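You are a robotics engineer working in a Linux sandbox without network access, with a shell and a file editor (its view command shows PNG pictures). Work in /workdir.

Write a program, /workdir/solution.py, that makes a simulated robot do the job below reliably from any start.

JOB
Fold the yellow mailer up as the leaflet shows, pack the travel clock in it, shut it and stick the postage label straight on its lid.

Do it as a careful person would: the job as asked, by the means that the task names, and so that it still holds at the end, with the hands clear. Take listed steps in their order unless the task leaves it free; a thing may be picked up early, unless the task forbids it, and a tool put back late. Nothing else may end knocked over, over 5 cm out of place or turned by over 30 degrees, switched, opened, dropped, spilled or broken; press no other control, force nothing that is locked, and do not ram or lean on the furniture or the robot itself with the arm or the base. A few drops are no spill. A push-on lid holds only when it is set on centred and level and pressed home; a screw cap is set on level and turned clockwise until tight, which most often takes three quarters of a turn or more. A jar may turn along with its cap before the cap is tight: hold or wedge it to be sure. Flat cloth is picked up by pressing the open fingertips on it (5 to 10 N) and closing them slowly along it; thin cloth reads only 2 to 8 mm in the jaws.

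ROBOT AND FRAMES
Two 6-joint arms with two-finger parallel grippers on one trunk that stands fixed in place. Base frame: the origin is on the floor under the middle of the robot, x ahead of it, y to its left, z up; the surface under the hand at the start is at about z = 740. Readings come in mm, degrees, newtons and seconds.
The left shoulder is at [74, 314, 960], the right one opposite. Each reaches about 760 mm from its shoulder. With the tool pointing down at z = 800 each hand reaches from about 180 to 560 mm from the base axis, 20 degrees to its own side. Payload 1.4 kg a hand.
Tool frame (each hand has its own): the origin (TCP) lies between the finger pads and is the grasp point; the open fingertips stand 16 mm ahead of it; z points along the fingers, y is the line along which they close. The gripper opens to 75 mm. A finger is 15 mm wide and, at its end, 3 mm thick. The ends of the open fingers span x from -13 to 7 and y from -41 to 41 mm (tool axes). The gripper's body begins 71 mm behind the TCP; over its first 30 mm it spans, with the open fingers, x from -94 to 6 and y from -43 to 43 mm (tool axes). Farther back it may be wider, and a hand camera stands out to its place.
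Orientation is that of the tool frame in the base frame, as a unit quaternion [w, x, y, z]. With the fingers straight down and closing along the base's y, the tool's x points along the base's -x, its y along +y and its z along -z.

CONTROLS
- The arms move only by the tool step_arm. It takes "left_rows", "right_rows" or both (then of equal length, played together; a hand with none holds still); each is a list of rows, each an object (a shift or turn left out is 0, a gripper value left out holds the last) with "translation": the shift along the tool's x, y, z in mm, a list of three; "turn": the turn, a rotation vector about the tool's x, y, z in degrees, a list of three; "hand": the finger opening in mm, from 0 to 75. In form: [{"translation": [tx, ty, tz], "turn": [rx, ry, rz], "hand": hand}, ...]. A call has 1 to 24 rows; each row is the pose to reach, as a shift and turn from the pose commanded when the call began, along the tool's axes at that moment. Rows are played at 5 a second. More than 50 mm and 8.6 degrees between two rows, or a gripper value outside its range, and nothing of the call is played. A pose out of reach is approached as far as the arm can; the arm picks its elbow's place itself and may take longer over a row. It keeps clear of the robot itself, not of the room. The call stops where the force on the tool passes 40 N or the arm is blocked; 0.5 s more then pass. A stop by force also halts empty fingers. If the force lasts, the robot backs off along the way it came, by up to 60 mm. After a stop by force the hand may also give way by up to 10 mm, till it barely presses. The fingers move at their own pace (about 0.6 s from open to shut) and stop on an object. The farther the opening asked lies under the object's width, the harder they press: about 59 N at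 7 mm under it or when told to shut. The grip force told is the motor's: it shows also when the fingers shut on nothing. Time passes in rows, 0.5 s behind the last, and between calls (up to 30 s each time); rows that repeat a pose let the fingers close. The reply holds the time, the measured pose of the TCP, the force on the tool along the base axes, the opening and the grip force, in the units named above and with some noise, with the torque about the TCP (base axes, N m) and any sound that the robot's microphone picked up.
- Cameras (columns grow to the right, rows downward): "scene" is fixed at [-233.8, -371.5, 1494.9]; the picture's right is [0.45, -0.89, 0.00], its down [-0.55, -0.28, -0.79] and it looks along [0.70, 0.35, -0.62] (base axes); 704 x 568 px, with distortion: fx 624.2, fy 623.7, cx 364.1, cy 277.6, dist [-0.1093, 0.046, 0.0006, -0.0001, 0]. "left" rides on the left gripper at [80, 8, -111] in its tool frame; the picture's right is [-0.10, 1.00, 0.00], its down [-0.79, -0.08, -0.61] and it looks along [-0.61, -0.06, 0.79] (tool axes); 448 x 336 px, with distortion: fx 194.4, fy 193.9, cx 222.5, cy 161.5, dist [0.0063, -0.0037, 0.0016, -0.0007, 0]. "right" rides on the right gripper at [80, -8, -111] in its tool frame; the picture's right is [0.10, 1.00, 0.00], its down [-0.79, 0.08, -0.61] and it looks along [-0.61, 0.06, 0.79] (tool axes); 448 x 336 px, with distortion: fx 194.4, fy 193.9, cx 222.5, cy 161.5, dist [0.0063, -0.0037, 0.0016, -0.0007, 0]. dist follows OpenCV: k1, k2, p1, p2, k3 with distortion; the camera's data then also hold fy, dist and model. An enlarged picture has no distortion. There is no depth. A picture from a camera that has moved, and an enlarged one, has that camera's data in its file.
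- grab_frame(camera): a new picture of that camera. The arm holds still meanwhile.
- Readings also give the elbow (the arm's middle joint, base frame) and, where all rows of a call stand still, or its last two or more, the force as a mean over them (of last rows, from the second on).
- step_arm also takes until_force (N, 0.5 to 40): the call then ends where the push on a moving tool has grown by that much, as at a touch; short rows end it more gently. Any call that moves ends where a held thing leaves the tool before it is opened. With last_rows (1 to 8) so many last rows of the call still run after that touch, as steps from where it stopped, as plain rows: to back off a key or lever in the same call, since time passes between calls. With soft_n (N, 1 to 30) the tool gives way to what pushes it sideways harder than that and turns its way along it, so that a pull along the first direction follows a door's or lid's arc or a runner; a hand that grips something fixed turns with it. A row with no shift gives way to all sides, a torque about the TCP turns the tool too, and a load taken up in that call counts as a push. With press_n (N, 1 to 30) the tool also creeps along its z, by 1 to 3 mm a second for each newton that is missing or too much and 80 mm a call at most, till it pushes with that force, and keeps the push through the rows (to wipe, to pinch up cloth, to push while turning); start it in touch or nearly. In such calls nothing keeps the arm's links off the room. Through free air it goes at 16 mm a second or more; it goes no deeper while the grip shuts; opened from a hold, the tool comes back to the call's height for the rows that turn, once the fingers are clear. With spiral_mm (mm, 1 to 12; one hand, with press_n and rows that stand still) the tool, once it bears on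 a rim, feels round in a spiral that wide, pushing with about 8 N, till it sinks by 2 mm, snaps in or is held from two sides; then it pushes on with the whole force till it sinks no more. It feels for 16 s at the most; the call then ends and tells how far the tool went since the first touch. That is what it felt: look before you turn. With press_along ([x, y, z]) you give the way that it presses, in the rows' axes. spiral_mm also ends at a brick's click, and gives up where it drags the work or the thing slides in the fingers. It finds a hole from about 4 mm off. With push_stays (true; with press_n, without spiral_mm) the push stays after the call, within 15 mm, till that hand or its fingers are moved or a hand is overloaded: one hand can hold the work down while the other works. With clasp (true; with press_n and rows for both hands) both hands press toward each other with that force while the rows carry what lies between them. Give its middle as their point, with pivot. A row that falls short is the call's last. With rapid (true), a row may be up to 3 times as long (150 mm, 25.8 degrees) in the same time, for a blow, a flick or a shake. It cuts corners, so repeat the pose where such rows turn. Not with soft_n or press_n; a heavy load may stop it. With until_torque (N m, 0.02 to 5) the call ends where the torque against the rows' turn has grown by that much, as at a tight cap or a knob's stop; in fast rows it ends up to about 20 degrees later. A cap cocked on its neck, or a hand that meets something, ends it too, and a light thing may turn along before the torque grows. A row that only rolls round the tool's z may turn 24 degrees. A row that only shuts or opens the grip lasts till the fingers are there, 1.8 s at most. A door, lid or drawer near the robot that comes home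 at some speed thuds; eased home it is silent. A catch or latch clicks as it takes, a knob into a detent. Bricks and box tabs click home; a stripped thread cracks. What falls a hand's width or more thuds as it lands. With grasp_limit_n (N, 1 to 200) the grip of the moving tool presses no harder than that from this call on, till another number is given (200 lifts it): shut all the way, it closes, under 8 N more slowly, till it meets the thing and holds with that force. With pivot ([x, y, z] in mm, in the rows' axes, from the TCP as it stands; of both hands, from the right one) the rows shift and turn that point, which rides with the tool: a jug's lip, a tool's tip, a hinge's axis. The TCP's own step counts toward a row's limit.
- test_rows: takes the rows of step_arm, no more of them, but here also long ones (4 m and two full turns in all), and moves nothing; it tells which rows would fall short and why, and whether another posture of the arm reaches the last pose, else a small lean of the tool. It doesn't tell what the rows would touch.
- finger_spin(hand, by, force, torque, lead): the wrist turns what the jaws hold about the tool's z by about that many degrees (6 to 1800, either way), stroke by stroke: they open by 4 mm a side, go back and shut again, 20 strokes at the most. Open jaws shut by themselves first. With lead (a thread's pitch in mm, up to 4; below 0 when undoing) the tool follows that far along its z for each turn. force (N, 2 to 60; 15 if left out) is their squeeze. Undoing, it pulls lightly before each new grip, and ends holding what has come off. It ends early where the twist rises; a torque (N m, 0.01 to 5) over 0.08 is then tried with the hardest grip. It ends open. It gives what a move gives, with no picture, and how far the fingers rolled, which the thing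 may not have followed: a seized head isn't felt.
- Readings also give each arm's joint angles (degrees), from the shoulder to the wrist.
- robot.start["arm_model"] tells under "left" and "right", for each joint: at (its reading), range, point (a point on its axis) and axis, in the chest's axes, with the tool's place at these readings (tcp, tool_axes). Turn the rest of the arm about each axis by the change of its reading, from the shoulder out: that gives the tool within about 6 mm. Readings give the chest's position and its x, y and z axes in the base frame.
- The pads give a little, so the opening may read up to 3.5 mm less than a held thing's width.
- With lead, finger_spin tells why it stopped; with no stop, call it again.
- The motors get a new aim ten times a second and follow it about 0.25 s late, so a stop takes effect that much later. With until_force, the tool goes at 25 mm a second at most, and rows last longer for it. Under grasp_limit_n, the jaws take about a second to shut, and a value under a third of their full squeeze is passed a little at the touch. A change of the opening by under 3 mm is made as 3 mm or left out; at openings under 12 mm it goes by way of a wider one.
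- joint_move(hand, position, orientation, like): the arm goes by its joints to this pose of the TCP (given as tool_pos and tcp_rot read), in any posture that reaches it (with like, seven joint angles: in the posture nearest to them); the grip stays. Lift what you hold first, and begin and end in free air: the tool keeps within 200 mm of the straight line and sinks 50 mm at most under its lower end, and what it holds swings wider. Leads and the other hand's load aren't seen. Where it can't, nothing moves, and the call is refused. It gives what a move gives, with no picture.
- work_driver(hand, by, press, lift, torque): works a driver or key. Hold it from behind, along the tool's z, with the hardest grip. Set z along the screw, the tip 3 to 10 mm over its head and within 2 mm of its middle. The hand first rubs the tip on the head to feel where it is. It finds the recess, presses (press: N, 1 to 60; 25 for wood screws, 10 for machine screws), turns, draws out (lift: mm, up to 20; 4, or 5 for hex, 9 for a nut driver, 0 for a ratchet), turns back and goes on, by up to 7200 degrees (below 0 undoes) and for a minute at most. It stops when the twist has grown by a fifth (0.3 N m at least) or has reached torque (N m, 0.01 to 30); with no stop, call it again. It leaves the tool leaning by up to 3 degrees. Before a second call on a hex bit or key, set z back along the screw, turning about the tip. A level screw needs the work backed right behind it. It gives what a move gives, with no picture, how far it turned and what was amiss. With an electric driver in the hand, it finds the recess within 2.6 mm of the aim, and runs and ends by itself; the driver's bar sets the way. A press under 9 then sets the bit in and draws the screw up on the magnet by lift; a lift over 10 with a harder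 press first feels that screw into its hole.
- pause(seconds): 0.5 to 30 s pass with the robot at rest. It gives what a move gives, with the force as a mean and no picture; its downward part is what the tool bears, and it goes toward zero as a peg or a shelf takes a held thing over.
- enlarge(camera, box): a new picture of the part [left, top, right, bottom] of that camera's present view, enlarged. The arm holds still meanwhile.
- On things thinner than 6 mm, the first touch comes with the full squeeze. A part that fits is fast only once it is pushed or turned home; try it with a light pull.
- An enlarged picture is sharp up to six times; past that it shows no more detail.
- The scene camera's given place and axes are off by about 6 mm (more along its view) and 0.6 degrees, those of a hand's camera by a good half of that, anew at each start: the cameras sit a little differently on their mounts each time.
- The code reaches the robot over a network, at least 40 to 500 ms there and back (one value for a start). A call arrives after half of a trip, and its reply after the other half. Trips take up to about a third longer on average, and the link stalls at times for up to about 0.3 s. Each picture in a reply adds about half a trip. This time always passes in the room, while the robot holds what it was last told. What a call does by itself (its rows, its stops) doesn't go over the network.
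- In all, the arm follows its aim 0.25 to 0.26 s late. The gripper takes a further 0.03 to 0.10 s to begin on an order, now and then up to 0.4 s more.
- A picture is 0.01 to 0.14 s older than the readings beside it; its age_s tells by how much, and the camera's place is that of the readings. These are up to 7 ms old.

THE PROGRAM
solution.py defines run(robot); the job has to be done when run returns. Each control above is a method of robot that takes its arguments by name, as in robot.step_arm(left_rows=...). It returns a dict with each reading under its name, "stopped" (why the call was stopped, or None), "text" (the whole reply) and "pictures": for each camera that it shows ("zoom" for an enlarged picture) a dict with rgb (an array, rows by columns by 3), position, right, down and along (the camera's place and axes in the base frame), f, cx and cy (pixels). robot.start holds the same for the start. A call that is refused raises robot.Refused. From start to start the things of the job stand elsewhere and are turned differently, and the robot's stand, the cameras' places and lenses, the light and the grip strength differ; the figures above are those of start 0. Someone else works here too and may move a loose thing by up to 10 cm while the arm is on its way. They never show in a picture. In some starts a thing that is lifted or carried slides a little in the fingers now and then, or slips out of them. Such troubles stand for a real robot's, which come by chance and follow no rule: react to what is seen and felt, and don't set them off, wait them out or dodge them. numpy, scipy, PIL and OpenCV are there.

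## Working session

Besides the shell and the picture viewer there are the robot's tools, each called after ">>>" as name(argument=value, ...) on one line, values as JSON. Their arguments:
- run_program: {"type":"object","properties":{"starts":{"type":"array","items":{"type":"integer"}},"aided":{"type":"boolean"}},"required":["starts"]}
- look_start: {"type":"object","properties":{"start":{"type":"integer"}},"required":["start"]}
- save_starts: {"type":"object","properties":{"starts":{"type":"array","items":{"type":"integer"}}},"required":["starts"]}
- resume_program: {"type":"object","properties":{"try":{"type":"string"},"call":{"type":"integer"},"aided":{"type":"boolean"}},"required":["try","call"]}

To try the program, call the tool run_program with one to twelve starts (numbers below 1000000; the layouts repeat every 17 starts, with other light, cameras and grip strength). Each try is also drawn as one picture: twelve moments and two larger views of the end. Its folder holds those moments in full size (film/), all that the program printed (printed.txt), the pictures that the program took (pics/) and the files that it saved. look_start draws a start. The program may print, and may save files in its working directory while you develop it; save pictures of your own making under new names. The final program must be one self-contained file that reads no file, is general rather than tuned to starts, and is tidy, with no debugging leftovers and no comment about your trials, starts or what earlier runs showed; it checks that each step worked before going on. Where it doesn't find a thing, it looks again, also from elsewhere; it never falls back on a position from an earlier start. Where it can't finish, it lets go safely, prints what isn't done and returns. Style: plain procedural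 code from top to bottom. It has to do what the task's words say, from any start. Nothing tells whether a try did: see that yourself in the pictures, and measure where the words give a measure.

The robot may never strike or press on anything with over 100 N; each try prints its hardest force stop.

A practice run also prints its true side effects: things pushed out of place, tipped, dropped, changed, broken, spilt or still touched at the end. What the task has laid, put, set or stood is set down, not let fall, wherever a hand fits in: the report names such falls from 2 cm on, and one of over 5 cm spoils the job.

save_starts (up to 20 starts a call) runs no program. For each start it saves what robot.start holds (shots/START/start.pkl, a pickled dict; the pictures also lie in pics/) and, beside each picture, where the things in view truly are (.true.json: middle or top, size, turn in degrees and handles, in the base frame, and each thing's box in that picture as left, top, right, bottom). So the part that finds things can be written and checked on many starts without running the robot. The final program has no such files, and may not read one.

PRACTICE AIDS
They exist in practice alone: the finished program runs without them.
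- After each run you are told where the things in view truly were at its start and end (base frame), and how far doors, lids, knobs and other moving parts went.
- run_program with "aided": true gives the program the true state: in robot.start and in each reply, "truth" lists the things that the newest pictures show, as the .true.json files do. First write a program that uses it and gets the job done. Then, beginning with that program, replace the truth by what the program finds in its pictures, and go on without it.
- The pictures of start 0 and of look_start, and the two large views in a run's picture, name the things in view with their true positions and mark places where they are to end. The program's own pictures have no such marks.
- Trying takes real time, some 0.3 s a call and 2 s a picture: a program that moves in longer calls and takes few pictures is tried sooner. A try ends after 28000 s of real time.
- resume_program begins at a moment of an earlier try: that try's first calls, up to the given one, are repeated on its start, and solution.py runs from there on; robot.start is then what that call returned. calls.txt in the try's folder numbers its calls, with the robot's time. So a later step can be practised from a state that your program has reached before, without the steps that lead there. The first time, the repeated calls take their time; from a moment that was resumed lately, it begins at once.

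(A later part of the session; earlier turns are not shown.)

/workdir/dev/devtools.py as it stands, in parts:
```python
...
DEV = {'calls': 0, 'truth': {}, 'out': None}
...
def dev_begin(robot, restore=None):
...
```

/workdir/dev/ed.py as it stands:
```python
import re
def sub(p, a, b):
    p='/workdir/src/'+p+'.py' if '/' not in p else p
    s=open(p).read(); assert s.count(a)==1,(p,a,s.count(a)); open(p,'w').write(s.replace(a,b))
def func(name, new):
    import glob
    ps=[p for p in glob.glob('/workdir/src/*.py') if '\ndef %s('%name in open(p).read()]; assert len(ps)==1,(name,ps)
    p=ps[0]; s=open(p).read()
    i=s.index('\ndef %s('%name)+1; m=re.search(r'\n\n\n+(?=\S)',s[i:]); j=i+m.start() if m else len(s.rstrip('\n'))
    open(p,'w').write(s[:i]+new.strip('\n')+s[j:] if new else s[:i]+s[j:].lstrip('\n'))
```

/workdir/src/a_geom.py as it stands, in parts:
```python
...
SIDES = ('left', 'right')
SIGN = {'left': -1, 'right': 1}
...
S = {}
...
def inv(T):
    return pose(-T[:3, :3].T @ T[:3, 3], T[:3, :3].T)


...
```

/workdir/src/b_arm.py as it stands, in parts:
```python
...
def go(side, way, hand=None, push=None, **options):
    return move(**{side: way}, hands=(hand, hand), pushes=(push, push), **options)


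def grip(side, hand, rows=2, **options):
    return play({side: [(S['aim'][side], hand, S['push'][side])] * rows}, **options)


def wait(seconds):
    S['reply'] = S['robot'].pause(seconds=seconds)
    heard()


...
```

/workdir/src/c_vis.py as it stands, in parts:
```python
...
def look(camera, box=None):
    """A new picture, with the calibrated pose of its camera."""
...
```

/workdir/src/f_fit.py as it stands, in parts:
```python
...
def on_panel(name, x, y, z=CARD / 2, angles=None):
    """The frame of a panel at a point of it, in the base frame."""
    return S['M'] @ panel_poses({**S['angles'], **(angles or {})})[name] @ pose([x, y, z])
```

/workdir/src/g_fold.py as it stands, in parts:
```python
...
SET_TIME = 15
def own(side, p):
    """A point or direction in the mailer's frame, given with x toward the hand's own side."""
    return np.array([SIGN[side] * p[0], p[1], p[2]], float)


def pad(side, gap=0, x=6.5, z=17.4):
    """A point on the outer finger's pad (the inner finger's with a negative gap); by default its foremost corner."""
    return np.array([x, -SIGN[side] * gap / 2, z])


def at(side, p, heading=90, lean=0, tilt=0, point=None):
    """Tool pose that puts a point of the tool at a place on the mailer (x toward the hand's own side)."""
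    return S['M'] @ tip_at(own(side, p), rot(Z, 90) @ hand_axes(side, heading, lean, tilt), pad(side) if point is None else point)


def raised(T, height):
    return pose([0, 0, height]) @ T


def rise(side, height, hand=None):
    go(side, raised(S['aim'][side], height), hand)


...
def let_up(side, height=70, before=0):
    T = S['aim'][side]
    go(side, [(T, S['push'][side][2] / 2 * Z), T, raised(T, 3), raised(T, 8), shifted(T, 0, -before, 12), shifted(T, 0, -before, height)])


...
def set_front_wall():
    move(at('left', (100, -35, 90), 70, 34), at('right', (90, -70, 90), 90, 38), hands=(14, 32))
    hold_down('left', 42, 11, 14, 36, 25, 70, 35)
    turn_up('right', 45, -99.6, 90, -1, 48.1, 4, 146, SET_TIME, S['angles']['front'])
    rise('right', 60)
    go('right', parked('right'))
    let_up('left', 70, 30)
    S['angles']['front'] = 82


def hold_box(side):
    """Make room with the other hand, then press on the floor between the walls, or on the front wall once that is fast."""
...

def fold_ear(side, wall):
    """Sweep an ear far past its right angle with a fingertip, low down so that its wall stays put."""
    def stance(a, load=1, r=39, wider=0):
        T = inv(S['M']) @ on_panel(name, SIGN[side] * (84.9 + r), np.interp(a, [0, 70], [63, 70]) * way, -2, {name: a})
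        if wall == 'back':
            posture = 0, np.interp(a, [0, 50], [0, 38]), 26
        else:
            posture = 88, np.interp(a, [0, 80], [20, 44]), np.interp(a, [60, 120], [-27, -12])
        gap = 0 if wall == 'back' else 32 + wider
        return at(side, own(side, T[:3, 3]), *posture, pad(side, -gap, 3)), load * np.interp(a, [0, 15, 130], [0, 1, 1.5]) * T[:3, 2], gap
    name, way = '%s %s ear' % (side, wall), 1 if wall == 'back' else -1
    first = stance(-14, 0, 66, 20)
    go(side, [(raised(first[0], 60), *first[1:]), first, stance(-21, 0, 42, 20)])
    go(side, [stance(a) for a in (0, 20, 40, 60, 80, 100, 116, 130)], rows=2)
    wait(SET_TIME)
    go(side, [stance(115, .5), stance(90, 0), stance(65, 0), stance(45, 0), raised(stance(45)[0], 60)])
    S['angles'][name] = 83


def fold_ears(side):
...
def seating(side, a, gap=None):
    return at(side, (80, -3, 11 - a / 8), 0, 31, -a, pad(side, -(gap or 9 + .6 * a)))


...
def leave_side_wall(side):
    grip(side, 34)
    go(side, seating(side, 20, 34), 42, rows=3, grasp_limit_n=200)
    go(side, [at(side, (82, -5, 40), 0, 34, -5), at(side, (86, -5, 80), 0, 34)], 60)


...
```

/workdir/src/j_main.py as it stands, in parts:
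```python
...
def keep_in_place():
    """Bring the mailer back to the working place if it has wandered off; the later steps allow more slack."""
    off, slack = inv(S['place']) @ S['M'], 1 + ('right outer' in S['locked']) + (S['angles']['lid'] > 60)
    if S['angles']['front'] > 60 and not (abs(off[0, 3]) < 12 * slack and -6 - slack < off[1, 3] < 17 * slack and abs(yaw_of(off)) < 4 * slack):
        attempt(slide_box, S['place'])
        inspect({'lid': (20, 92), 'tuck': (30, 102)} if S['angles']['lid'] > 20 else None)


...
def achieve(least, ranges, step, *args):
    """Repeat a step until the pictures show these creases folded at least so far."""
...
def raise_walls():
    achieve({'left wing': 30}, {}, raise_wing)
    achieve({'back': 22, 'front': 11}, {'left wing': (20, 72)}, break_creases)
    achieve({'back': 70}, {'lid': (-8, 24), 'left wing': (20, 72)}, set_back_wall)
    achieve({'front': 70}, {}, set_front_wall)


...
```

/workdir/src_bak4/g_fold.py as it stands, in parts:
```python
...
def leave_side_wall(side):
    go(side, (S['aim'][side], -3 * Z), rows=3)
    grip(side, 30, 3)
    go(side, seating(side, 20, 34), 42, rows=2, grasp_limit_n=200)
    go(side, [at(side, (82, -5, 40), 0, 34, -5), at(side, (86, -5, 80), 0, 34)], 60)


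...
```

```bash
cd /workdir && ./seg 82 4 255 375 150
```

```text
#255 L(-148 -28 127) e(0 2 0) f(0 0 0) o0.0 | 
#256 R(45 -12 73) e(0 0 0) f(0 0 0) o24.0 | 
== fold_ears left 256 
#257 L(-115 -43 126) e(-1 0 0) f(0 0 0) o74.4 R(114 -44 126) e(1 0 0) f(0 0 0) o75.0 | 
 fit 0.99 s0.000 d(1 1 -0.2) F=78/78 lfe=78/78 lbe=81/80 lw=3/5
== inspect 259 
#260 L(-165 -19 135) e(0 1 0) f(0 0 0) o74.4 | 
#261 R(45 -59 86) e(0 0 1) f(0 0 0) o30.4 | 
#262 R(44 -60 34) e(-1 -1 -1) f(0 0 1) o2.3 M 375 43 742 y-90 t0 | 
#263 R(42 -40 34) e(0 -2 -1) f(0 0 0) o2.3 M 392 47 742 y-90 t0 | 
#264 L(-163 -39 135) e(0 2 0) f(0 0 0) o74.4 R(68 -67 77) e(0 1 -1) f(0 0 1) o30.4 M 392 47 741 y-90 t0 | 
== slide_box 264 
#265 L(-114 -43 127) e(-1 0 1) f(0 0 0) o74.4 R(115 -44 127) e(1 0 0) f(0 0 0) o75.0 | 
 fit 1.00 s0.000 d(-1 -3 0.4)
== inspect 267 
#268 L(-113 -39 127) e(-1 0 1) f(0 0 -1) o74.4 R(160 -25 110) e(0 0 0) f(0 0 0) o75.0 | 
#269 L(-45 -11 11) e(0 1 0) f(0 0 -1) o24.5 | 
#270 L(-50 -17 -1) e(-5 -5 -4) f(0 0 -19) o24.5 | 
#271 R(149 -24 105) e(-1 1 0) f(0 0 0) o75.0 | 
#272 R(127 -49 20) e(0 -1 0) f(0 1 -1) o52.0 | 
#273 R(64 -14 25) e(-1 -7 -2) f(-1 0 0) o32.0 | F=76 rfe=141 
#274 | 
#275 R(120 -15 88) e(2 0 0) f(-1 1 -1) o32.0 | F=71 rfe=68 
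#276 R(151 -26 104) e(1 -1 -1) f(0 0 0) o32.0 | 
#277 R(122 71 8) e(-1 1 1) f(0 0 0) o0.0 | 
#278 R(60 26 29) e(-2 1 1) f(-1 1 0) o0.0 | rbe=135 
#279 | 
#280 R(115 29 82) e(1 -1 -1) f(0 1 0) o0.0 | rbe=81 
#281 R(148 -30 127) e(0 0 0) f(0 0 0) o0.0 | 
#282 L(-46 -11 73) e(-1 1 0) f(0 0 0) o24.5 | 
== fold_ears right 282 
#283 L(-114 -42 126) e(0 1 0) f(0 0 0) o74.6 R(112 -44 126) e(-1 0 -1) f(0 0 1) o74.8 | 
 fit 0.99 s0.000 d(-2 -1 0.0) F=68/71 B=70/70 rfe=65/68 rbe=81/81
== inspect 285 
#286 L(-160 -24 110) e(0 1 0) f(0 0 0) o74.6 R(114 -43 126) e(-2 0 0) f(0 0 1) o74.8 | 
#287 R(45 -13 11) e(0 -1 0) f(0 0 0) o23.5 | 
#288 R(49 -17 -1) e(4 -5 -4) f(0 0 -19) o23.5 | 
#289 L(-184 -4 13) e(0 0 1) f(0 0 0) o39.6 | !lclock=6
#290 L(-171 -4 4) e(4 -1 0) f(4 0 -3) o39.8 | !lclock=0
#291 L(-169 1 11) e(5 1 3) f(4 0 0) o39.8 | lo=3 !lclock=8
#292 L(-124 -6 86) e(-61 -6 -10) f(-1 -2 3) o39.7 | lo=48 lt=9 li=8 
#293 L(-61 -1 96) e(2 -1 0) f(1 0 0) o39.7 | lo=90 lfe=89 lbe=89 
#294 L(-177 0 64) e(0 0 1) f(1 1 -1) o39.6 | lo=44 lt=1 li=1 lfe=80 lbe=80 
#295 L(-178 3 125) e(-1 3 1) f(0 0 0) o39.6 | 
#296 R(46 -12 73) e(1 0 0) f(0 0 0) o23.5 | 
== raise_side_wall left 296 
#297 L(-114 -43 126) e(-1 1 -1) f(0 -1 1) o74.6 R(113 -43 127) e(0 0 0) f(0 0 0) o75.0 | 
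 fit 0.95 s0.000 d(2 1 -0.2) lo=41/43
== inspect 299 
#300 L(-159 -25 111) e(1 0 1) f(0 0 -1) o74.6 R(111 -44 127) e(-1 0 0) f(0 0 0) o75.0 | 
#301 L(-161 -25 109) e(-1 0 -1) f(0 0 0) o74.6 R(46 -15 11) e(1 -3 0) f(0 0 0) o24.0 | 
#302 R(49 -17 -1) e(4 -5 -4) f(0 0 -19) o24.0 | 
#303 L(-199 1 39) e(-1 1 1) f(0 0 -1) o13.6 | 
#304 L(-93 0 94) e(0 0 -1) f(1 0 0) o13.6 | lo=90 lt=5 li=5 lfe=90 lbe=90 
#305 L(-105 1 89) e(2 1 1) f(0 0 0) o56.2 | lt=9 li=8 lfe=96 lbe=96 
#306 L(-70 6 27) e(3 6 5) f(-1 0 -2) o45.4 | lt=50 li=72 lfe=100 lbe=100 
== roll_side_wall left 306 
#307 R(45 -12 64) e(0 0 -1) f(0 0 0) o24.0 | 
#308 R(96 -26 31) e(-1 1 1) f(0 0 0) o38.0 | lfe=97 lbe=98 
#309 R(97 -26 31) e(-1 1 1) f(0 0 0) o2.2 M 392 48 742 y-89 t0 | lfe=95 lbe=95 
#310 L(-74 5 24) e(-1 5 2) f(0 -1 -1) o44.9 R(88 -16 20) e(1 0 1) f(0 0 -1) o2.0 M 388 48 742 y-87 t0 | lo=86 lt=44 li=83 lfe=89 lbe=88 rfe=83 
#311 R(86 -16 20) e(-1 0 1) f(0 0 0) o22.0 M 388 49 741 y-87 t0 | 
#312 R(93 -33 66) e(1 0 0) f(0 0 0) o22.0 | F=82 
#313 R(100 19 32) e(1 -2 0) f(0 0 -1) o30.0 | 
#314 R(98 18 33) e(-1 -2 1) f(0 1 -1) o2.0 M 388 48 743 y-87 t1 | rbe=72 
#315 R(86 8 20) e(-2 -2 1) f(0 1 -1) o2.0 M 390 47 742 y-87 t0 | B=90 lo=81 lw=-3 rfe=100 rbe=88 
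#316 R(87 8 19) e(-1 -1 0) f(0 1 -1) o22.0 M 389 47 741 y-88 t0 | B=83 rfe=84 rbe=81 
#317 R(113 -19 56) e(0 1 0) f(0 0 0) o22.0 M 388 47 741 y-88 t0 | 
#318 R(165 -21 134) e(0 -1 -1) f(0 0 0) o22.0 | L=0 
#319 L(-87 -1 10) e(-3 -1 -1) f(0 0 -2) o8.2 M 377 46 743 y-90 t1 | lo=91 lt=56 li=123 lbe=90 
#320 | 
== pinch_side_wall left 320 
#321 R(97 -20 23) e(0 1 0) f(0 0 0) o38.0 | 
#322 R(97 -20 23) e(0 1 0) f(0 0 0) o1.8 | rfe=77 rbe=70 
#323 L(-92 0 10) e(-8 0 -1) f(1 0 -2) o8.5 R(97 -15 20) e(10 1 1) f(-2 0 -1) o1.7 M 382 51 742 y-88 t0 | lt=59 li=120 rfe=68 
#324 R(92 -19 20) e(4 -3 1) f(-1 0 -1) o21.7 M 382 52 742 y-88 t0 | rbe=81 
#325 R(92 -33 66) e(0 0 0) f(0 0 0) o21.7 | rw=-2 
#326 R(99 14 26) e(0 -1 2) f(0 1 -2) o29.8 M 381 52 742 y-88 t0 | 
#327 L(-89 1 10) e(-5 1 -1) f(1 0 -2) o8.5 R(96 13 26) e(-3 -2 1) f(0 1 -1) o2.0 M 383 49 742 y-88 t0 | rbe=71 
#328 R(85 8 24) e(-3 -2 5) f(-1 3 -4) o2.0 | rbe=87 
#329 R(85 9 24) e(-2 -1 5) f(-1 3 -3) o22.0 M 381 49 742 y-89 t0 | rbe=81 
#330 R(112 -18 56) e(-1 1 0) f(0 -1 1) o22.0 M 380 49 742 y-89 t1 | 
#331 R(165 -21 134) e(0 -1 -1) f(0 0 0) o22.0 | B=86 L=-2 
#332 L(-89 -2 8) e(-5 -2 -3) f(0 0 -9) o8.5 M 379 49 742 y-89 t1 | 
#333 L(-90 -5 7) e(-3 -2 -4) f(-3 -1 -15) o10.1 M 379 49 743 y-89 t1 | L=-6 lt=64 li=116 
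#334 L(-85 -4 7) e(4 -1 -5) f(-4 -1 -14) o14.2 M 382 41 742 y-88 t1 | lt=76 li=104 
#335 L(-81 -3 6) e(10 0 -7) f(-4 0 -14) o18.6 M 384 36 742 y-87 t0 | L=-8 lt=80 li=100 heard: click
== seat_tab left 335 
#336 L(-86 -3 8) e(5 0 -5) f(-3 -1 -15) o33.4 M 385 35 741 y-87 t0 | F=88 L=-6 
#337 L(-98 -2 14) e(-2 1 0) f(0 -1 1) o42.2 M 385 41 742 y-87 t0 | L=-2 
#338 L(-88 -6 78) e(-2 -1 -2) f(0 -1 1) o60.2 M 386 40 741 y-88 t0 | 
== lock_side_wall left 338 
#339 L(-113 -43 127) e(0 0 0) f(0 0 0) o75.0 R(113 -43 127) e(-1 0 1) f(0 0 0) o75.0 | 
 fit 0.89 s0.001 d(5 -6 2.4) F=90/88 B=90/88 L=-5/-2 lo=90/90 lt=90/79 li=90/100 lfe=90/89 lbe=90/89
== inspect 341 
#342 L(-165 -19 134) e(0 1 -1) f(0 -1 1) o75.0 R(106 -42 127) e(-1 0 1) f(0 0 0) o75.0 | 
#343 R(44 -53 85) e(-1 -1 0) f(0 0 0) o30.7 | 
#344 R(43 -53 35) e(-2 -2 0) f(0 0 0) o2.3 M 387 40 742 y-87 t0 | F=90 
#345 R(37 -45 35) e(-2 0 0) f(0 0 0) o2.3 M 397 45 742 y-90 t0 | 
#346 L(-160 -35 134) e(0 1 -1) f(0 -1 1) o75.0 R(69 -53 78) e(1 -2 -1) f(0 0 0) o30.4 M 397 45 741 y-90 t0 | 
== slide_box 346 
#347 L(-115 -43 126) e(-1 0 -1) f(0 -1 1) o75.0 R(113 -44 126) e(0 -1 0) f(0 0 0) o75.0 | 
 fit 0.96 s0.000 d(1 2 -0.2) lw=-3/-3
== inspect 349 
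#350 L(-115 -46 126) e(-1 0 -1) f(0 -1 1) o75.0 R(161 -26 110) e(1 -1 0) f(0 0 0) o75.0 | 
#351 L(-46 -51 85) e(-1 0 0) f(0 0 0) o30.2 | 
#352 L(-45 -51 25) e(0 0 0) f(0 0 0) o2.5 M 398 44 742 y-91 t0 | 
#353 L(-46 -55 22) e(-1 -3 -3) f(-1 0 -13) o2.5 | 
#354 R(182 -2 12) e(-2 1 0) f(0 0 0) o40.0 M 398 44 741 y-91 t0 | 
#355 R(171 -4 4) e(-4 0 1) f(-4 0 -3) o40.3 M 398 44 742 y-91 t0 | 
#356 R(168 5 15) e(-6 5 7) f(-5 0 -1) o40.3 M 398 45 742 y-90 t0 | ro=4 rt=3 ri=2 
#357 R(117 -4 90) e(55 -4 -6) f(1 0 1) o40.0 M 398 45 741 y-90 t0 | ro=0 rt=10 ri=-1 
#358 R(53 -1 97) e(-9 -1 2) f(0 0 0) o40.0 | 
#359 R(175 -1 64) e(-2 -1 0) f(0 0 0) o40.0 | 
#360 R(176 -2 123) e(-1 -2 0) f(0 0 0) o40.0 M 398 45 742 y-90 t0 | 
#361 L(-78 -50 70) e(0 1 1) f(0 0 -1) o29.5 | 
== raise_side_wall right 361 
#362 L(-115 -44 125) e(-1 0 -1) f(0 0 1) o75.0 R(113 -44 126) e(0 0 -1) f(0 0 0) o75.0 | 
 fit 0.97 s0.000 d(-1 1 -0.1) rt=4/10
== inspect 364 
#365 R(160 -26 110) e(0 -1 0) f(0 0 0) o75.0 | 
#366 L(-46 -51 85) e(-1 1 0) f(0 0 0) o30.4 | 
#367 L(-44 -53 25) e(1 -1 0) f(0 0 0) o2.6 M 398 45 741 y-90 t0 | 
#368 L(-47 -55 22) e(-2 -3 -3) f(0 0 -14) o2.6 M 398 45 742 y-90 t0 | 
#369 R(183 -2 12) e(-1 2 1) f(0 0 0) o40.0 M 398 45 741 y-90 t0 | 
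#370 R(169 -3 4) e(-5 0 1) f(-4 0 -2) o40.2 M 398 45 742 y-90 t0 | 
#371 R(155 3 21) e(-19 3 12) f(-1 0 0) o40.1 | ro=6 rt=20 ri=5 
#372 R(117 -5 90) e(54 -5 -6) f(0 0 0) o40.0 M 398 45 741 y-90 t0 | ro=0 rt=13 ri=-1 
#373 R(53 0 98) e(-9 0 3) f(0 0 0) o40.0 | 
#374 R(176 -1 62) e(0 -1 -1) f(1 -1 1) o40.0 M 398 45 742 y-90 t0 | 
#375 R(177 -1 123) e(0 -1 0) f(0 1 0) o40.0 M 398 45 741 y-90 t0 | 
```

```bash
cd /workdir && python3 - <<'E'
import sys; sys.path.insert(0,'dev')
from ed import *
sub('g_fold',"""    grip(side, 34)
    go(side, seating(side, 20, 34), 42""","""    go(side, (S['aim'][side], -3 * Z), rows=3)
    grip(side, 34, 3)
    go(side, seating(side, 20, 34), 42""")
E
cat > dev/x.py <<'E'
def run(robot):
    dev_begin(robot,('082_start4','267'))
    DEV['point'] = {s: pad(s,-32,3) for s in SIDES}; DEV['step']=1
    side,wall='right','front'
    hold_box('left')
    go(side, at(side, (150, -25, 105), 50, 20))
    def stance(a, load=1, r=39, wider=0):
        T = inv(S['M']) @ on_panel(name, SIGN[side] * (84.9 + r), np.interp(a, [0, 70], [63, 70]) * way, -2, {name: a})
        posture = 88, np.interp(a, [0, 80], [20, 44]), np.interp(a, [60, 120], [-27, -12])
        gap = 32 + wider
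        return at(side, own(side, T[:3, 3]), *posture, pad(side, -gap, 3)), load * np.interp(a, [0, 15, 130], [0, 1, 1.5]) * T[:3, 2], gap
    name, way = '%s %s ear' % (side, wall), -1
    first = stance(-14, 0, 66, 20)
    go(side, [(raised(first[0], 60), *first[1:]), first, stance(-21, 0, 42, 20)])
    look(side)
    go(side, [stance(a) for a in (0, 20, 40, 60, 80, 100, 116, 130)], rows=2)
    look(side)
    for k in range(3):
        wait(4); go(side, stance(130))
    look(side)
    for s in [stance(115, .5), stance(102, .2), stance(90, 0), stance(78, 0),stance(65, 0), stance(45, 0), raised(stance(45)[0], 20), raised(stance(45)[0], 60)]:
        go(side,s); look(side)
E
./mk x; ./seg 82 1 186 200 150
```

```text
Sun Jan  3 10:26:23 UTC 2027
#186 L(-90 56 95) e(0 1 -1) f(0 0 1) o2.1 M 394 54 742 y-89 t0 | lw=43 
#187 L(-93 70 94) e(1 -7 0) f(-1 1 0) o2.1 M 394 54 741 y-89 t0 | lw=-21 !lshort=-5
#188 L(-94 68 94) e(2 0 0) f(-1 0 0) o2.1 M 394 53 741 y-89 t0 | B=77 lw=5 
#189 L(-94 68 93) e(1 0 -1) f(-1 0 1) o30.1 | 
#190 L(-142 62 105) e(2 -1 -5) f(-1 0 2) o30.1 | 
#191 L(-150 -24 103) e(0 1 -2) f(0 -1 2) o30.1 | 
#192 L(-128 -46 20) e(-1 3 2) f(1 2 -2) o52.1 | 
#193 L(-69 -35 19) e(-3 -24 -11) f(2 2 0) o32.2 M 395 52 741 y-90 t0 | F=92 lfe=7 
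#194 | 
#195 L(-118 -17 89) e(1 0 -1) f(-1 -2 2) o32.2 R(51 -15 -3) e(6 -3 -6) f(0 0 -19) o23.8 M 401 51 741 y-94 t0 | F=80 
#196 L(-149 -25 105) e(1 0 0) f(0 0 0) o32.2 | 
#197 L(-125 69 7) e(-2 1 -1) f(0 -1 1) o0.0 | 
#198 L(-56 26 30) e(6 4 5) f(0 0 1) o0.0 | 
#199 | 
#200 L(-116 29 81) e(-2 1 0) f(0 -1 0) o0.0 | 
```

>>> resume_program(try="082_start4", call=267, aided=true)

```text
start 4: the program ran to its end; ended at 689 s after 31 calls; force stops 0; side effects: lp mailer is still touched; picture: runs/083_start4/film.png
truly, at the start (base frame, mm): yellow mailer middle [437.0, 10.0, 741.0], turned -120.0 degrees; travel clock middle [442.0, 261.0, 752.0], turned 127.0 degrees; yellow mailer inside top [440.0, 8.0, 743.0], turned -120.0 degrees; postage label middle [559.0, -329.0, 815.0], turned -101.0 degrees; letter box door of flat 8 middle [342.0, -646.0, 1007.0], turned to 0.0 degrees (shut 0.0, open 88.0); letter flap of flat 8 middle [342.0, -646.0, 1040.0], turned to -0.0 degrees (shut 0.0, open 80.0); yellow mailer left front ear middle [426.0, 140.0, 741.0], turned to -0.0 degrees (shut 90.0, open 0.0); yellow mailer front wall middle [372.0, 48.0, 741.0], turned to 0.0 degrees (shut 90.0, open 0.0); yellow mailer left outer wall middle [493.0, 108.0, 741.0], turned to -0.0 degrees (shut 90.0, open 0.0); yellow mailer left wall top middle [506.0, 132.0, 741.0], turned to -0.0 degrees (shut 90.0, open 0.0); letter box door of flat 6 middle [342.0, -646.0, 1132.0], turned to 0.0 degrees (shut 0.0, open 88.0); yellow mailer left inner wall middle [519.0, 155.0, 741.0], turned to 0.0 degrees (shut 90.0, open 0.0); letter flap of flat 6 middle [342.0, -646.0, 1165.0], turned to -0.0 degrees (shut 0.0, open 80.0); yellow mailer right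 front ear middle [319.0, -46.0, 741.0], turned to -0.0 degrees (shut 90.0, open 0.0); yellow mailer left back ear middle [554.0, 66.0, 741.0], turned to 0.0 degrees (shut 90.0, open 0.0); letter box lock of flat 7 middle [512.0, -660.0, 990.0], turned to 0.0 degrees (shut 0.0, open 90.0)
truly, at the end (base frame, mm): yellow mailer middle [392.0, 47.0, 741.0], turned -90.0 degrees; travel clock middle [446.0, 263.0, 752.0], turned 132.0 degrees; yellow mailer inside top [396.0, 47.0, 743.0], turned -90.0 degrees; postage label middle [559.0, -329.0, 815.0], turned -101.0 degrees; yellow mailer left front ear middle [356.0, 136.0, 769.0], turned to 78.2 degrees (shut 90.0, open 0.0); yellow mailer left back ear middle [430.0, 136.0, 770.0], turned to 79.6 degrees (shut 90.0, open 0.0); yellow mailer front wall middle [335.0, 47.0, 765.0], turned to 76.3 degrees (shut 90.0, open 0.0); yellow mailer left outer wall middle [391.0, 159.0, 742.0], turned to 0.2 degrees (shut 90.0, open 0.0); yellow mailer right front ear middle [357.0, -41.0, 769.0], turned to 83.8 degrees (shut 90.0, open 0.0); yellow mailer back wall middle [451.0, 47.0, 764.0], turned to 71.1 degrees (shut 90.0, open 0.0); yellow mailer left wall top middle [391.0, 187.0, 742.0], turned to -0.0 degrees (shut 90.0, open 0.0); yellow mailer right outer wall middle [393.0, -66.0, 741.0], turned to -0.0 degrees (shut 90.0, open 0.0); yellow mailer right wall top middle [393.0, -93.0, 742.0], turned to 0.2 degrees (shut 90.0, open 0.0); yellow mailer right lid wing middle [474.0, -47.0, 836.0], turned to 1.4 degrees (shut 90.0, open 0.0); yellow mailer right inner wall middle [393.0, -119.0, 742.0], turned to 0.1 degrees (shut 90.0, open 0.0); yellow mailer right back ear middle [452.0, -60.0, 763.0], turned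 to -0.8 degrees (shut 90.0, open 0.0)
truly, parts that move: letter box door of flat 8 turns from 0 (shut) to 88 (open) degrees: 0 at the start, 0 to 0 on the way, 0 at the end; letter flap of flat 8 turns from 0 (shut) to 80 (open) degrees: -0 at the start, -0 to -0 on the way, -0 at the end; yellow mailer left front ear turns from 90 (shut) to 0 (open) degrees: -0 at the start, -4.8 to 135.2 on the way, 78.2 at the end; yellow mailer front wall turns from 90 (shut) to 0 (open) degrees: 0 at the start, 0 to 136.8 on the way, 76.3 at the end; yellow mailer left outer wall turns from 90 (shut) to 0 (open) degrees: -0 at the start, -0 to 1.1 on the way, 0.2 at the end; yellow mailer left wall top turns from 90 (shut) to 0 (open) degrees: -0 at the start, -0.1 to 0.3 on the way, -0 at the end; letter box door of flat 6 turns from 0 (shut) to 88 (open) degrees: 0 at the start, 0 to 0 on the way, 0 at the end; yellow mailer left inner wall turns from 90 (shut) to 0 (open) degrees: 0 at the start, 0 to 0.1 on the way, 0.1 at the end
```

```bash
cd /workdir && ./seg 83 4 268 300 150; ./show 083_start4 right 272-300 4 400
```

```text
#268 L(-100 -49 129) e(-1 0 1) f(0 0 -1) o74.4 R(147 -35 111) e(1 -1 0) f(0 0 0) o75.0 M 392 47 741 y-90 t0 | lfe=78 lbe=80 lw=5 rfe=-1 rw=1 
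#269 L(-41 -26 14) e(-1 1 1) f(0 0 -1) o24.5 | F=79 B=71 L=2 
#270 L(-45 -32 2) e(-5 -4 -3) f(0 0 -20) o24.5 | 
#271 R(136 -35 106) e(-1 0 0) f(0 0 0) o75.0 | 
#272 R(124 -65 13) e(0 -2 -1) f(0 0 0) o52.0 | 
#274 R(61 -30 24) e(-1 -6 -2) f(-1 0 0) o32.0 | F=76 rfe=141 
#276 | 
#277 | 
#278 | 
#279 | 
#280 | 
#281 | 
#283 R(69 -21 27) e(-3 -2 0) f(0 0 0) o32.0 | rfe=126 
#285 R(79 -16 27) e(-1 0 0) f(0 0 0) o32.0 | rfe=112 
#287 R(88 -17 26) e(0 0 -1) f(0 0 1) o32.0 | rfe=98 
#289 R(97 -19 27) e(0 -1 0) f(-1 1 -1) o32.0 | rfe=85 
#291 R(104 -22 26) e(0 0 1) f(0 1 -1) o32.0 | rfe=84 
#293 R(115 -31 21) e(0 -1 -1) f(0 1 -1) o32.0 | 
#295 R(115 -31 42) e(0 -1 0) f(-1 1 -1) o32.0 | 
#297 R(115 -30 82) e(0 0 0) f(0 0 0) o32.0 | Traceback (most recent call last):
  File "/workdir/./show", line 5, in <module>
    V=views(a[0],'*'+(a[1] or '').replace('all',''))
  File "/workdir/dev/off.py", line 16, in views
    def views(r,pat='*'): return [loadview(f) for f in sorted(glob.glob(rundir(r)+'/views/'+pat+'.pkl'))]
                                                                        ~~~~~~^^^
  File "/workdir/dev/off.py", line 15, in rundir
    a=str(r).split('_'); return sorted(glob.glob('/workdir/runs/%03d_*%s'%(int(a[0]),'start'+a[1] if len(a)>1 else '')) or glob.glob('/workdir/runs/%03d_*start%s_*'%(int(a[0]),a[1])))[0]
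                                ~~~~~~~~~~~~~~~~~~~~~~~~~~~~~~~~~~~~~~~~~~~~~~~~~~~~~~~~~~~~~~~~~~~~~~~~~~~~~~~~~~~~~~~~~~~~~~~~~~~~~~~~~~~~~~~~~~~~~~~~~~~~~~~~~~~~~~~~~~~~~~~~~~~~~~~^^^
IndexError: list index out of range
```

View /workdir/pics/m.png

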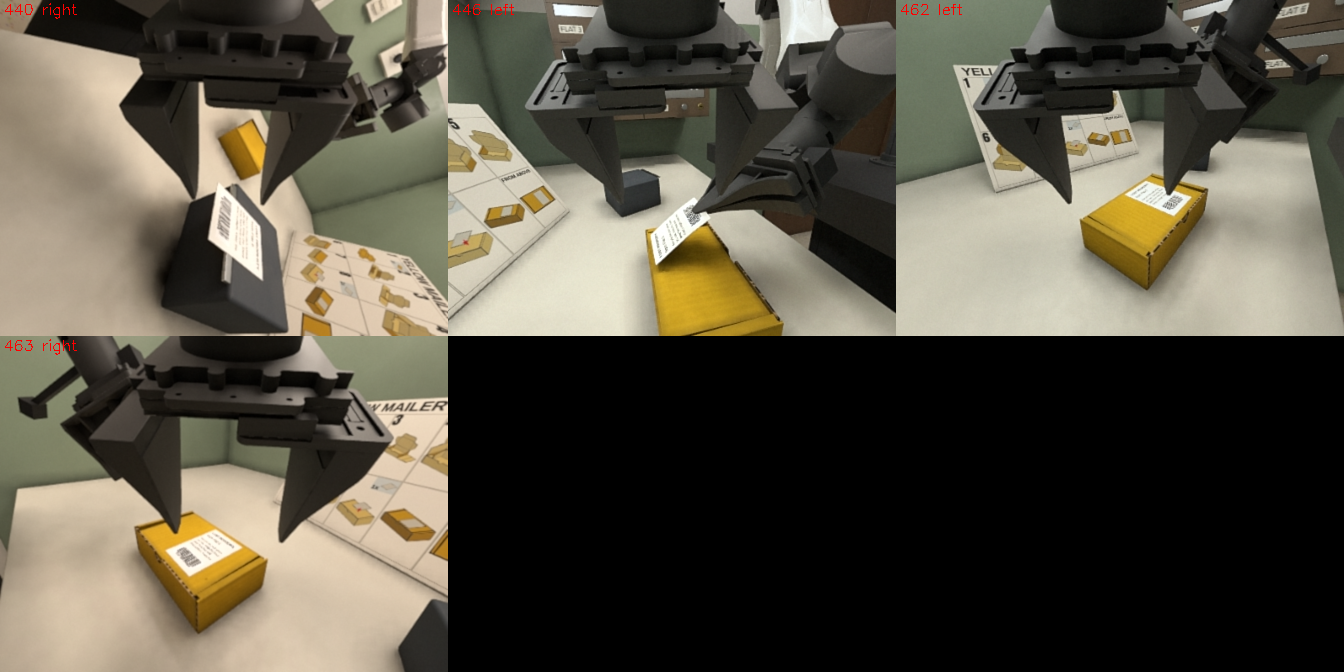

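```bash
cd /workdir && sed -n 1,45p src/d_blank.py; for s in 9 10 12; do grep -n -E "F=9[0-9] .*fe=[0-9] |fe=[0-9] " runs/079_start$s/notes.txt | grep -v fit | sed 's/  */ /g' | cut -c1-170 | head -4; done
```

```text
# ---------------------------------------------------------------- the mailer

# The mailer's frame: origin under the middle of its floor, x to the right, y toward the lid.
CARD = 3.0


def mirrored(half):
    return half + [(-x, y) for x, y in half[::-1]]


def make_panels():
    """name: (parent, point on the crease, axis that folds it up, outline), all on the flat blank."""
    panels = {
        'floor': (None, None, None, mirrored([(88.2, -51.5), (88.2, 51.5)])),
        'front': ('floor', (0, -51.5), -X, mirrored([(3, -89.2), (8, -92.2), (11.1, -99.6), (86.3, -99.6), (86.3, -51.5)])),
        'back': ('floor', (0, 51.5), X, mirrored([(86.3, 51.5), (86.3, 100.7)])),
        'lid': ('back', (0, 99.6), X, mirrored([(78.2, 99.6), (78.2, 200.5)])),
        'tuck': ('lid', (0, 199), X, mirrored([(72.8, 199), (72.8, 220.6), (71.2, 228.4), (66, 235.9), (59.9, 240), (50.8, 241.9)]))}
    sides = {
        'outer': ('floor', 88.2, [(88.2, -51.5), (95.3, -53), (137.8, -53), (137.8, 53), (95.3, 53), (88.2, 51.5)]),
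        'top': ('outer', 136.2, [(136.2, -48.8), (143.1, -48.8), (143.1, 48.8), (136.2, 48.8)]),
        'inner': ('top', 143.1, [(143.1, -48.8), (150, -48.6), (190.4, -45.7), (190.4, -10.1), (193.3, -8), (193.3, 8),
                                 (190.4, 10.1), (190.4, 45.7), (150, 48.6), (143.1, 48.8)]),
        'front ear': ('front', 84.9, [(84.9, -97.6), (108.2, -96.2), (133.1, -81.8), (133.1, -59), (129.3, -55.2), (84.9, -55.2)]),
        'back ear': ('back', 84.9, [(84.9, 55.2), (129.3, 55.2), (133.1, 59), (133.1, 81.8), (108.2, 96.2), (84.9, 97.6)]),
        'wing': ('lid', 76.6, [(76.6, 103), (83.8, 103.9), (89.4, 106.7), (97.5, 113.6), (104.1, 122), (110.3, 131.9),
                               (116.8, 145), (116.8, 179.4), (76.6, 194.2)])}
    for side in SIDES:
        s = SIGN[side]
        for name, (parent, x, outline) in sides.items():
            parent = parent if parent in panels else side + ' ' + parent
            panels[side + ' ' + name] = (parent, (s * x, 0), -s * Y, [(s * x, y) for x, y in outline][::s])
    return panels


PANELS = make_panels()


def panel_poses(angles):
    """For each panel, the pose that takes it from the flat blank to its place at these crease angles."""
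    poses = {}
    for name, (parent, point, axis, _) in PANELS.items():
        poses[name] = poses[parent] @ about([*point, CARD / 2], axis, angles.get(name, 0)) if parent else np.eye(4)
    return poses

167:#209 t425 R(72 -38 22) e(6 -24 -11) f(-2 2 -1) o32.0 | F=92 rfe=2 
159:#205 t430 L(-68 -32 23) e(-2 -20 -8) f(3 2 0) o32.2 M 388 189 741 y-91 t0 | F=95 lfe=2 
```

```bash
cd /workdir && ./dig 82 15 0; grep -n -E " F=[0-9]+" runs/082_start4/notes.txt | sed 's/  */ /g' | cut -c1-150 | sed -n 3,24p
```

```text
082_start1 cal31 [272 -30 66 365 50] drag55 cal112 wing122 brk144 back156 front170 SLIDE178 earL202 SLIDE210 earL228 earR246 raiseL260 rollL270 seatL299 raiseR317 rollR328 seatR337 seatR343 seatR349 pack373 fwL387 fwR401 tuck420 SLIDE428 lid454 SLIDE464 SLIDE488 lid513 press521 take539 lay553

082_start2 cal29 [317 -40 200 369 50] drag52 cal109 wing119 brk141 back153 front167 SLIDE175 earL199 earR217 raiseL231 rollL241 seatL270 raiseR288 rollR299 seatR308 pack340 fwL354 fwR368 tuck388 lid414 press422 take444 lay458

082_start3 cal31 [224 73 152 365 73] drag48 cal105 wing115 brk137 back149 front163 SLIDE171 earL195 earR213 raiseL227 rollL237 seatL266 raiseR284 rollR295 seatR304 pack318 pack339 fwL352 fwR366 tuck385 lid411 press419 take435 lay449

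082_start4 cal29 [300 -136 47 365 47] drag64 cal121 wing131 brk153 back165 front179 front193 front207 front221 SLIDE229 earL256 SLIDE264 earR282 raiseL296 rollL306 seatL335 SLIDE346 raiseR361 raiseR376 raiseR391 raiseR406 raiseR421

082_start5 cal30 [0 107 83 365 107] MVCLK44 drag57 cal114 wing124 brk146 back158 front172 SLIDE180 earL204 SLIDE212 earR230 raiseL244 rollL254 seatL283 raiseR301 rollR312 seatR321 SLIDE338 pack359 SLIDE367 fwL381 fwR395 tuck415 SLIDE423 tuck442 lid468 press476 take492 lay506

082_start6 cal31 [0 153 195 365 153] drag50 cal107 wing117 brk139 back151 front165 SLIDE173 earL197 earR215 raiseL229 rollL239 seatL268 raiseR286 rollR297 seatR306 SLIDE323 pack332 pack353 SLIDE361 fwL375 SLIDE383 fwR397 tuck417 SLIDE425 tuck445 tuck464 lid490 press498 take516 lay530

105: fit 0.96 s0.000 d(3 1 0.1) F=22/25 B=31/31
124:#173 t343 R(42 -65 24) e(-3 10 7) f(0 2 2) o32.5 | F=40 
125:#174 t349 R(46 -11 23) e(1 -4 3) f(-1 4 -6) o32.8 | F=135 
127:#176 t368 R(45 -82 35) e(0 2 1) f(0 -1 1) o32.3 | F=67 
133: fit 0.84 s0.000 d(-0 -3 0.1) F=102/66 B=77/80 L=5/3 lw=34/45
134: fit 0.95 s0.000 d(-0 0 0.1) F=66/66 lw=35/45
140:#187 t391 R(44 -36 45) e(-1 14 6) f(0 1 1) o32.3 | F=92 
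141:#188 t394 R(44 -7 26) e(-1 0 6) f(-1 3 -7) o32.5 | F=137 lfe=-4 rfe=-4 
143:#190 t414 R(44 -82 35) e(-1 3 1) f(1 -1 2) o32.2 | F=67 lfe=-1 rfe=-1 
155:#201 t435 R(45 -35 44) e(0 13 5) f(0 2 1) o32.2 | F=92 
156:#202 t438 R(45 -7 25) e(0 0 5) f(-2 3 -7) o32.4 | F=136 lfe=-4 rfe=-4 
158:#204 t458 R(45 -82 35) e(0 3 1) f(0 -1 1) o32.2 | F=66 lfe=-1 rfe=-1 
164: fit 0.80 s0.000 d(-0 -3 -0.0) F=102/66 lw=34/45
165: fit 0.94 s0.000 d(-0 1 0.0) F=65/66 lw=36/45
171:#215 t480 R(45 -37 45) e(0 14 6) f(-1 2 0) o31.6 | F=91 
172:#216 t484 R(45 -8 25) e(0 -1 4) f(-1 3 -7) o31.9 | F=137 lfe=-4 rfe=-4 
174:#218 t503 R(45 -82 36) e(0 3 1) f(0 0 0) o31.6 | F=67 lfe=-1 rfe=-1 
180: fit 0.86 s0.000 d(0 -3 -0.1) F=101/66 lw=35/45
189: fit 0.67 s0.005 d(2 -31 0.3) F=103/66 lw=40/45
190: fit 0.68 s0.005 d(2 -31 0.3) F=103/66 B=74/80
192: fit 0.98 s0.000 d(-1 10 -0.1) F=102/66
205:#247 t566 L(-63 -2 15) e(2 -2 1) f(1 -1 0) o32.0 | F=78 lfe=135 
```

```bash
cd /workdir && for d in runs/082_start{1,2,3,5,6} runs/079_start{0,7,9,10,12}; do echo $d $(awk '/== set_back_wall/{f=1} /== fold_ears/{f=0} f' $d/notes.txt | grep -oE " F=[0-9/]+|== set_front|== slide" | tr -d '\n'); done; ./seg 82 4 172 180 130; ./seg 82 3 156 164 130
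```

```text
runs/082_start1 F=40 F=135 F=67== set_front F=72/67 F=72== slide F=92 F=80
runs/082_start2 F=38 F=135 F=67== set_front F=72/66 F=73== slide F=76
runs/082_start3 F=41 F=135 F=68== set_front F=72/67 F=72== slide F=76
runs/082_start5 F=41 F=135 F=68== set_front F=100/68== slide F=101/68 F=101/68 F=76
runs/082_start6 F=41 F=135 F=67== set_front F=72/67 F=72== slide F=75
runs/079_start0 F=41 F=136 F=67== set_front F=75/67 F=74== slide F=77
runs/079_start7 F=40 F=135 F=66== set_front F=72/66 F=73== slide F=75
runs/079_start9 F=39 F=135 F=69== set_front F=100/68== slide F=101/68 F=100/68 F=101/68 F=77 F=65
runs/079_start10 F=39 F=134 F=67== set_front F=70/67 F=70== slide F=95 F=80
runs/079_start12 F=40 F=135 F=68== set_front F=72/68 F=72== slide F=93 F=81
#172 R(45 -91 15) e(0 0 0) f(0 0 -1) o32.3 | 
#173 R(42 -65 24) e(-3 10 7) f(0 2 2) o32.5 | F=40 
#174 R(46 -11 23) e(1 -4 3) f(-1 4 -6) o32.8 | F=135 
#175 | 
#176 R(45 -82 35) e(0 2 1) f(0 -1 1) o32.3 | F=67 
#177 R(46 -85 93) e(1 0 -1) f(0 0 0) o32.3 | 
#178 R(165 -22 134) e(0 -2 -1) f(0 0 1) o32.3 | 
#179 L(-43 -17 73) e(-1 2 0) f(0 0 0) o13.6 M 374 43 741 y-90 t0 | 
== set_front_wall 179 
#180 L(-113 -43 126) e(1 1 -1) f(0 0 1) o74.6 R(114 -44 127) e(0 0 0) f(0 0 0) o75.0 | 
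 fit 0.84 s0.000 d(-0 -3 0.1) F=102/66 B=77/80 L=5/3 lw=34/45
 fit 0.95 s0.000 d(-0 0 0.1) F=66/66 lw=35/45
== inspect 182 
#156 R(46 -92 15) e(1 -1 0) f(-1 1 -1) o31.9 | 
#157 R(42 -66 25) e(-3 10 8) f(-1 3 0) o32.0 | F=41 
#158 R(44 -10 24) e(-1 -3 3) f(0 3 -6) o32.3 | F=135 
#159 | 
#160 R(45 -82 36) e(0 3 2) f(0 0 0) o31.9 | F=68 
#161 R(43 -84 96) e(-2 1 2) f(0 0 0) o31.9 | 
#162 R(165 -20 135) e(0 0 0) f(0 0 0) o31.9 | 
#163 L(-41 -17 74) e(1 2 1) f(0 0 0) o14.2 M 372 65 741 y-91 t0 | 
== set_front_wall 163 
#164 L(-112 -42 128) e(1 2 1) f(0 0 0) o74.6 R(113 -44 126) e(0 0 -1) f(0 0 0) o74.9 | 
 fit 0.94 s0.000 d(-1 -0 -0.0) F=72/67
== inspect 166 
```

```bash
cd /workdir && python3 - <<'E'
import sys; sys.path.insert(0,'dev')
from ed import *
sub('g_fold',"    let_up('left', 70, 30)\n    S['angles']['front'] = 82","    let_up('left', 70, 30)\n    S['angles']['front'] = 70")
sub('j_main',"achieve({'front': 70}, {}, set_front_wall)","achieve({'front': 60}, {'front': (0, 84)}, set_front_wall)")
sub('j_main',"if S['angles']['front'] > 60 and not","if S['angles']['front'] > 55 and not")
func('fold_ear','''
def fold_ear(side, wall):
    """Sweep an ear far past its right angle with a fingertip, low down so that its wall stays put."""
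    def stance(a, load=1, r=39, wider=0):
        if wall == 'back':
            y, gap, posture = np.interp(a, [0, 70], [63, 70]), 0, (0, np.interp(a, [0, 50], [0, 38]), 26)
        else:
            y, gap, posture = -70, 32 + wider, (88, np.interp(a, [0, 80], [20, 44]), np.interp(a, [60, 120], [-27, -12]))
        T = inv(S['M']) @ on_panel(name, SIGN[side] * (84.9 + r), y, -2, {name: a})
        return at(side, own(side, T[:3, 3]), *posture, pad(side, -gap, 3)), load * np.interp(a, [0, 15, 130], [0, 1, 1.5]) * T[:3, 2], gap
    name = '%s %s ear' % (side, wall)
    first = stance(-14, 0, 66, 20)
    go(side, [(raised(first[0], 60), *first[1:]), first, stance(-21, 0, 42, 20)])
    go(side, [stance(a) for a in (0, 20, 40, 60, 80, 100, 116, 130)], rows=2)
    wait(SET_TIME)
    go(side, [stance(115, .5, 36), stance(90, 0, 35), stance(65, 0, 36), stance(45, 0)], rows=3)
    rise(side, 60)
    S['angles'][name] = 83
''')
E
./seg 82 3 311 341 150; echo; ./seg 82 6 323 354 150
```

```text
#311 L(-164 -18 136) e(1 2 1) f(0 0 0) o74.5 R(164 -19 135) e(-1 1 0) f(0 0 0) o74.6 | 
#312 L(-275 -72 172) e(1 3 1) f(0 0 0) o74.5 | 
#314 L(-355 -5 93) e(0 1 0) f(0 0 0) o74.5 | 
#316 L(-354 -12 52) e(1 -1 0) f(0 0 0) o74.5 | 
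== take_clock 317 
#318 L(-354 -9 151) e(1 2 0) f(0 0 0) o74.5 | 
== pack_clock 318 
#319 L(-113 -41 129) e(1 2 2) f(0 0 -1) o74.5 R(113 -43 127) e(0 0 0) f(0 0 0) o74.6 | 
 fit 0.94 s0.001 d(-0 -1 0.1)
== inspect 321 
#322 L(-164 -18 136) e(1 2 1) f(0 0 0) o74.5 R(165 -19 135) e(0 1 0) f(0 0 0) o74.6 | 
#323 L(-274 -71 173) e(1 4 2) f(0 0 0) o74.5 | 
#325 L(-356 0 92) e(-1 2 -1) f(0 0 1) o74.5 | 
#327 L(-355 -9 51) e(0 1 -1) f(0 0 0) o74.5 | 
#329 L(-355 -9 3) e(0 0 -1) f(0 0 0) o74.5 | !lclock=2
#330 L(-354 -10 1) e(0 -1 -2) f(0 0 1) o49.4 | !lclock=0
#331 L(-354 -8 14) e(0 1 -1) f(0 0 1) o49.4 | !lclock=0
== take_clock 331 12
#332 L(-156 -27 20) e(0 0 -1) f(0 0 1) o49.4 | !lclock=0
#333 L(-146 -26 69) e(0 1 1) f(0 0 -1) o49.4 | !lclock=0
#334 L(-6 -12 68) e(0 0 -1) f(0 0 0) o49.4 | !lclock=0
#335 L(-4 -3 10) e(2 0 1) f(0 0 0) o49.4 M 390 70 741 y-90 t0 | !lclock=0
#336 L(-5 -4 9) e(1 0 -1) f(0 0 -1) o49.4 M 390 71 741 y-90 t0 | !lclock=0
#337 L(-5 -3 9) e(1 0 0) f(0 0 0) o57.5 M 386 72 741 y-89 t0 | !lclock=0
#338 L(-17 -10 69) e(2 2 0) f(0 0 1) o57.5 M 386 72 741 y-90 t0 | 
#339 L(-164 -18 136) e(1 2 1) f(0 0 0) o57.5 | 
== pack_clock 339 
#340 L(-114 -42 128) e(0 2 2) f(0 1 -1) o75.0 R(113 -43 127) e(-1 1 1) f(0 0 0) o74.6 | 
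 fit 0.96 s0.001 d(-2 -5 0.8) lw=10/1
== inspect 342 

#323 L(-237 -22 136) e(-2 2 1) f(0 0 -1) o74.9 R(67 -52 75) e(-1 -2 -4) f(2 1 2) o30.4 M 369 99 741 y-89 t0 |
== slide_box 323 
#324 L(-113 -43 129) e(1 1 2) f(0 1 -2) o74.9 R(113 -44 123) e(0 -1 -4) f(2 0 2) o74.9 |
 fit 0.97 s0.001 d(-4 -4 -0.1) rw=-5/0
== inspect 326 
#327 L(-166 -18 136) e(-1 2 1) f(0 0 -1) o74.9 R(165 -22 130) e(0 -2 -5) f(2 1 2) o74.9 |
#328 L(-257 -65 173) e(-2 2 2) f(0 0 -1) o74.9 |
#330 L(-366 -25 93) e(-1 -1 0) f(0 0 0) o74.9 |
== take_clock 331 
#332 L(-367 -24 191) e(-2 0 -2) f(0 0 1) o74.9 |
== pack_clock 332 
#333 L(-113 -42 129) e(0 1 3) f(0 1 -2) o74.9 R(115 -47 120) e(2 -4 -6) f(1 0 2) o74.9 |
 fit 0.96 s0.000 d(-1 -1 0.1)
== inspect 335 
#336 L(-165 -18 136) e(0 2 1) f(0 0 0) o74.9 R(164 -21 130) e(-1 -1 -5) f(2 0 2) o74.9 |
#337 L(-256 -65 170) e(-1 1 -1) f(0 -1 1) o74.9 |
#339 L(-365 -22 93) e(-1 1 0) f(0 0 0) o74.9 |
#341 L(-355 -25 51) e(0 -1 0) f(0 0 0) o74.9 |
#343 L(-356 -25 3) e(0 -1 0) f(0 0 0) o74.9 | !lclock=6
#344 L(-355 -26 2) e(1 -2 -2) f(0 0 1) o49.4 | !lclock=0
#345 L(-355 -24 14) e(0 0 -1) f(0 0 1) o49.4 | !lclock=0
== take_clock 345 12
#346 L(-155 -29 22) e(1 -2 1) f(0 0 -2) o49.4 | !lclock=0
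#347 L(-145 -27 68) e(1 0 0) f(0 0 0) o49.4 | !lclock=0
#348 L(-6 -11 69) e(0 1 1) f(0 0 0) o49.4 | !lclock=0
#349 L(-8 -6 11) e(-2 -2 1) f(0 0 -1) o49.4 M 367 99 741 y-89 t0 | !lclock=0
#350 L(-8 -5 9) e(-2 -1 0) f(0 0 -2) o49.4 | !lclock=0
#351 L(-7 -3 9) e(-1 0 0) f(0 0 0) o58.5 M 363 99 741 y-88 t0 | !lclock=0
#352 L(-17 -10 68) e(2 2 -1) f(0 0 1) o58.5 | !lclock=9
#353 L(-167 -18 136) e(-2 2 1) f(0 0 -1) o58.5 |
== pack_clock 353 
#354 L(-115 -42 127) e(-1 1 0) f(0 0 0) o74.9 R(115 -46 123) e(1 -2 -3) f(1 1 1) o74.9 |
 fit 0.96 s0.001 d(-1 -6 1.2)
== inspect 356 
```

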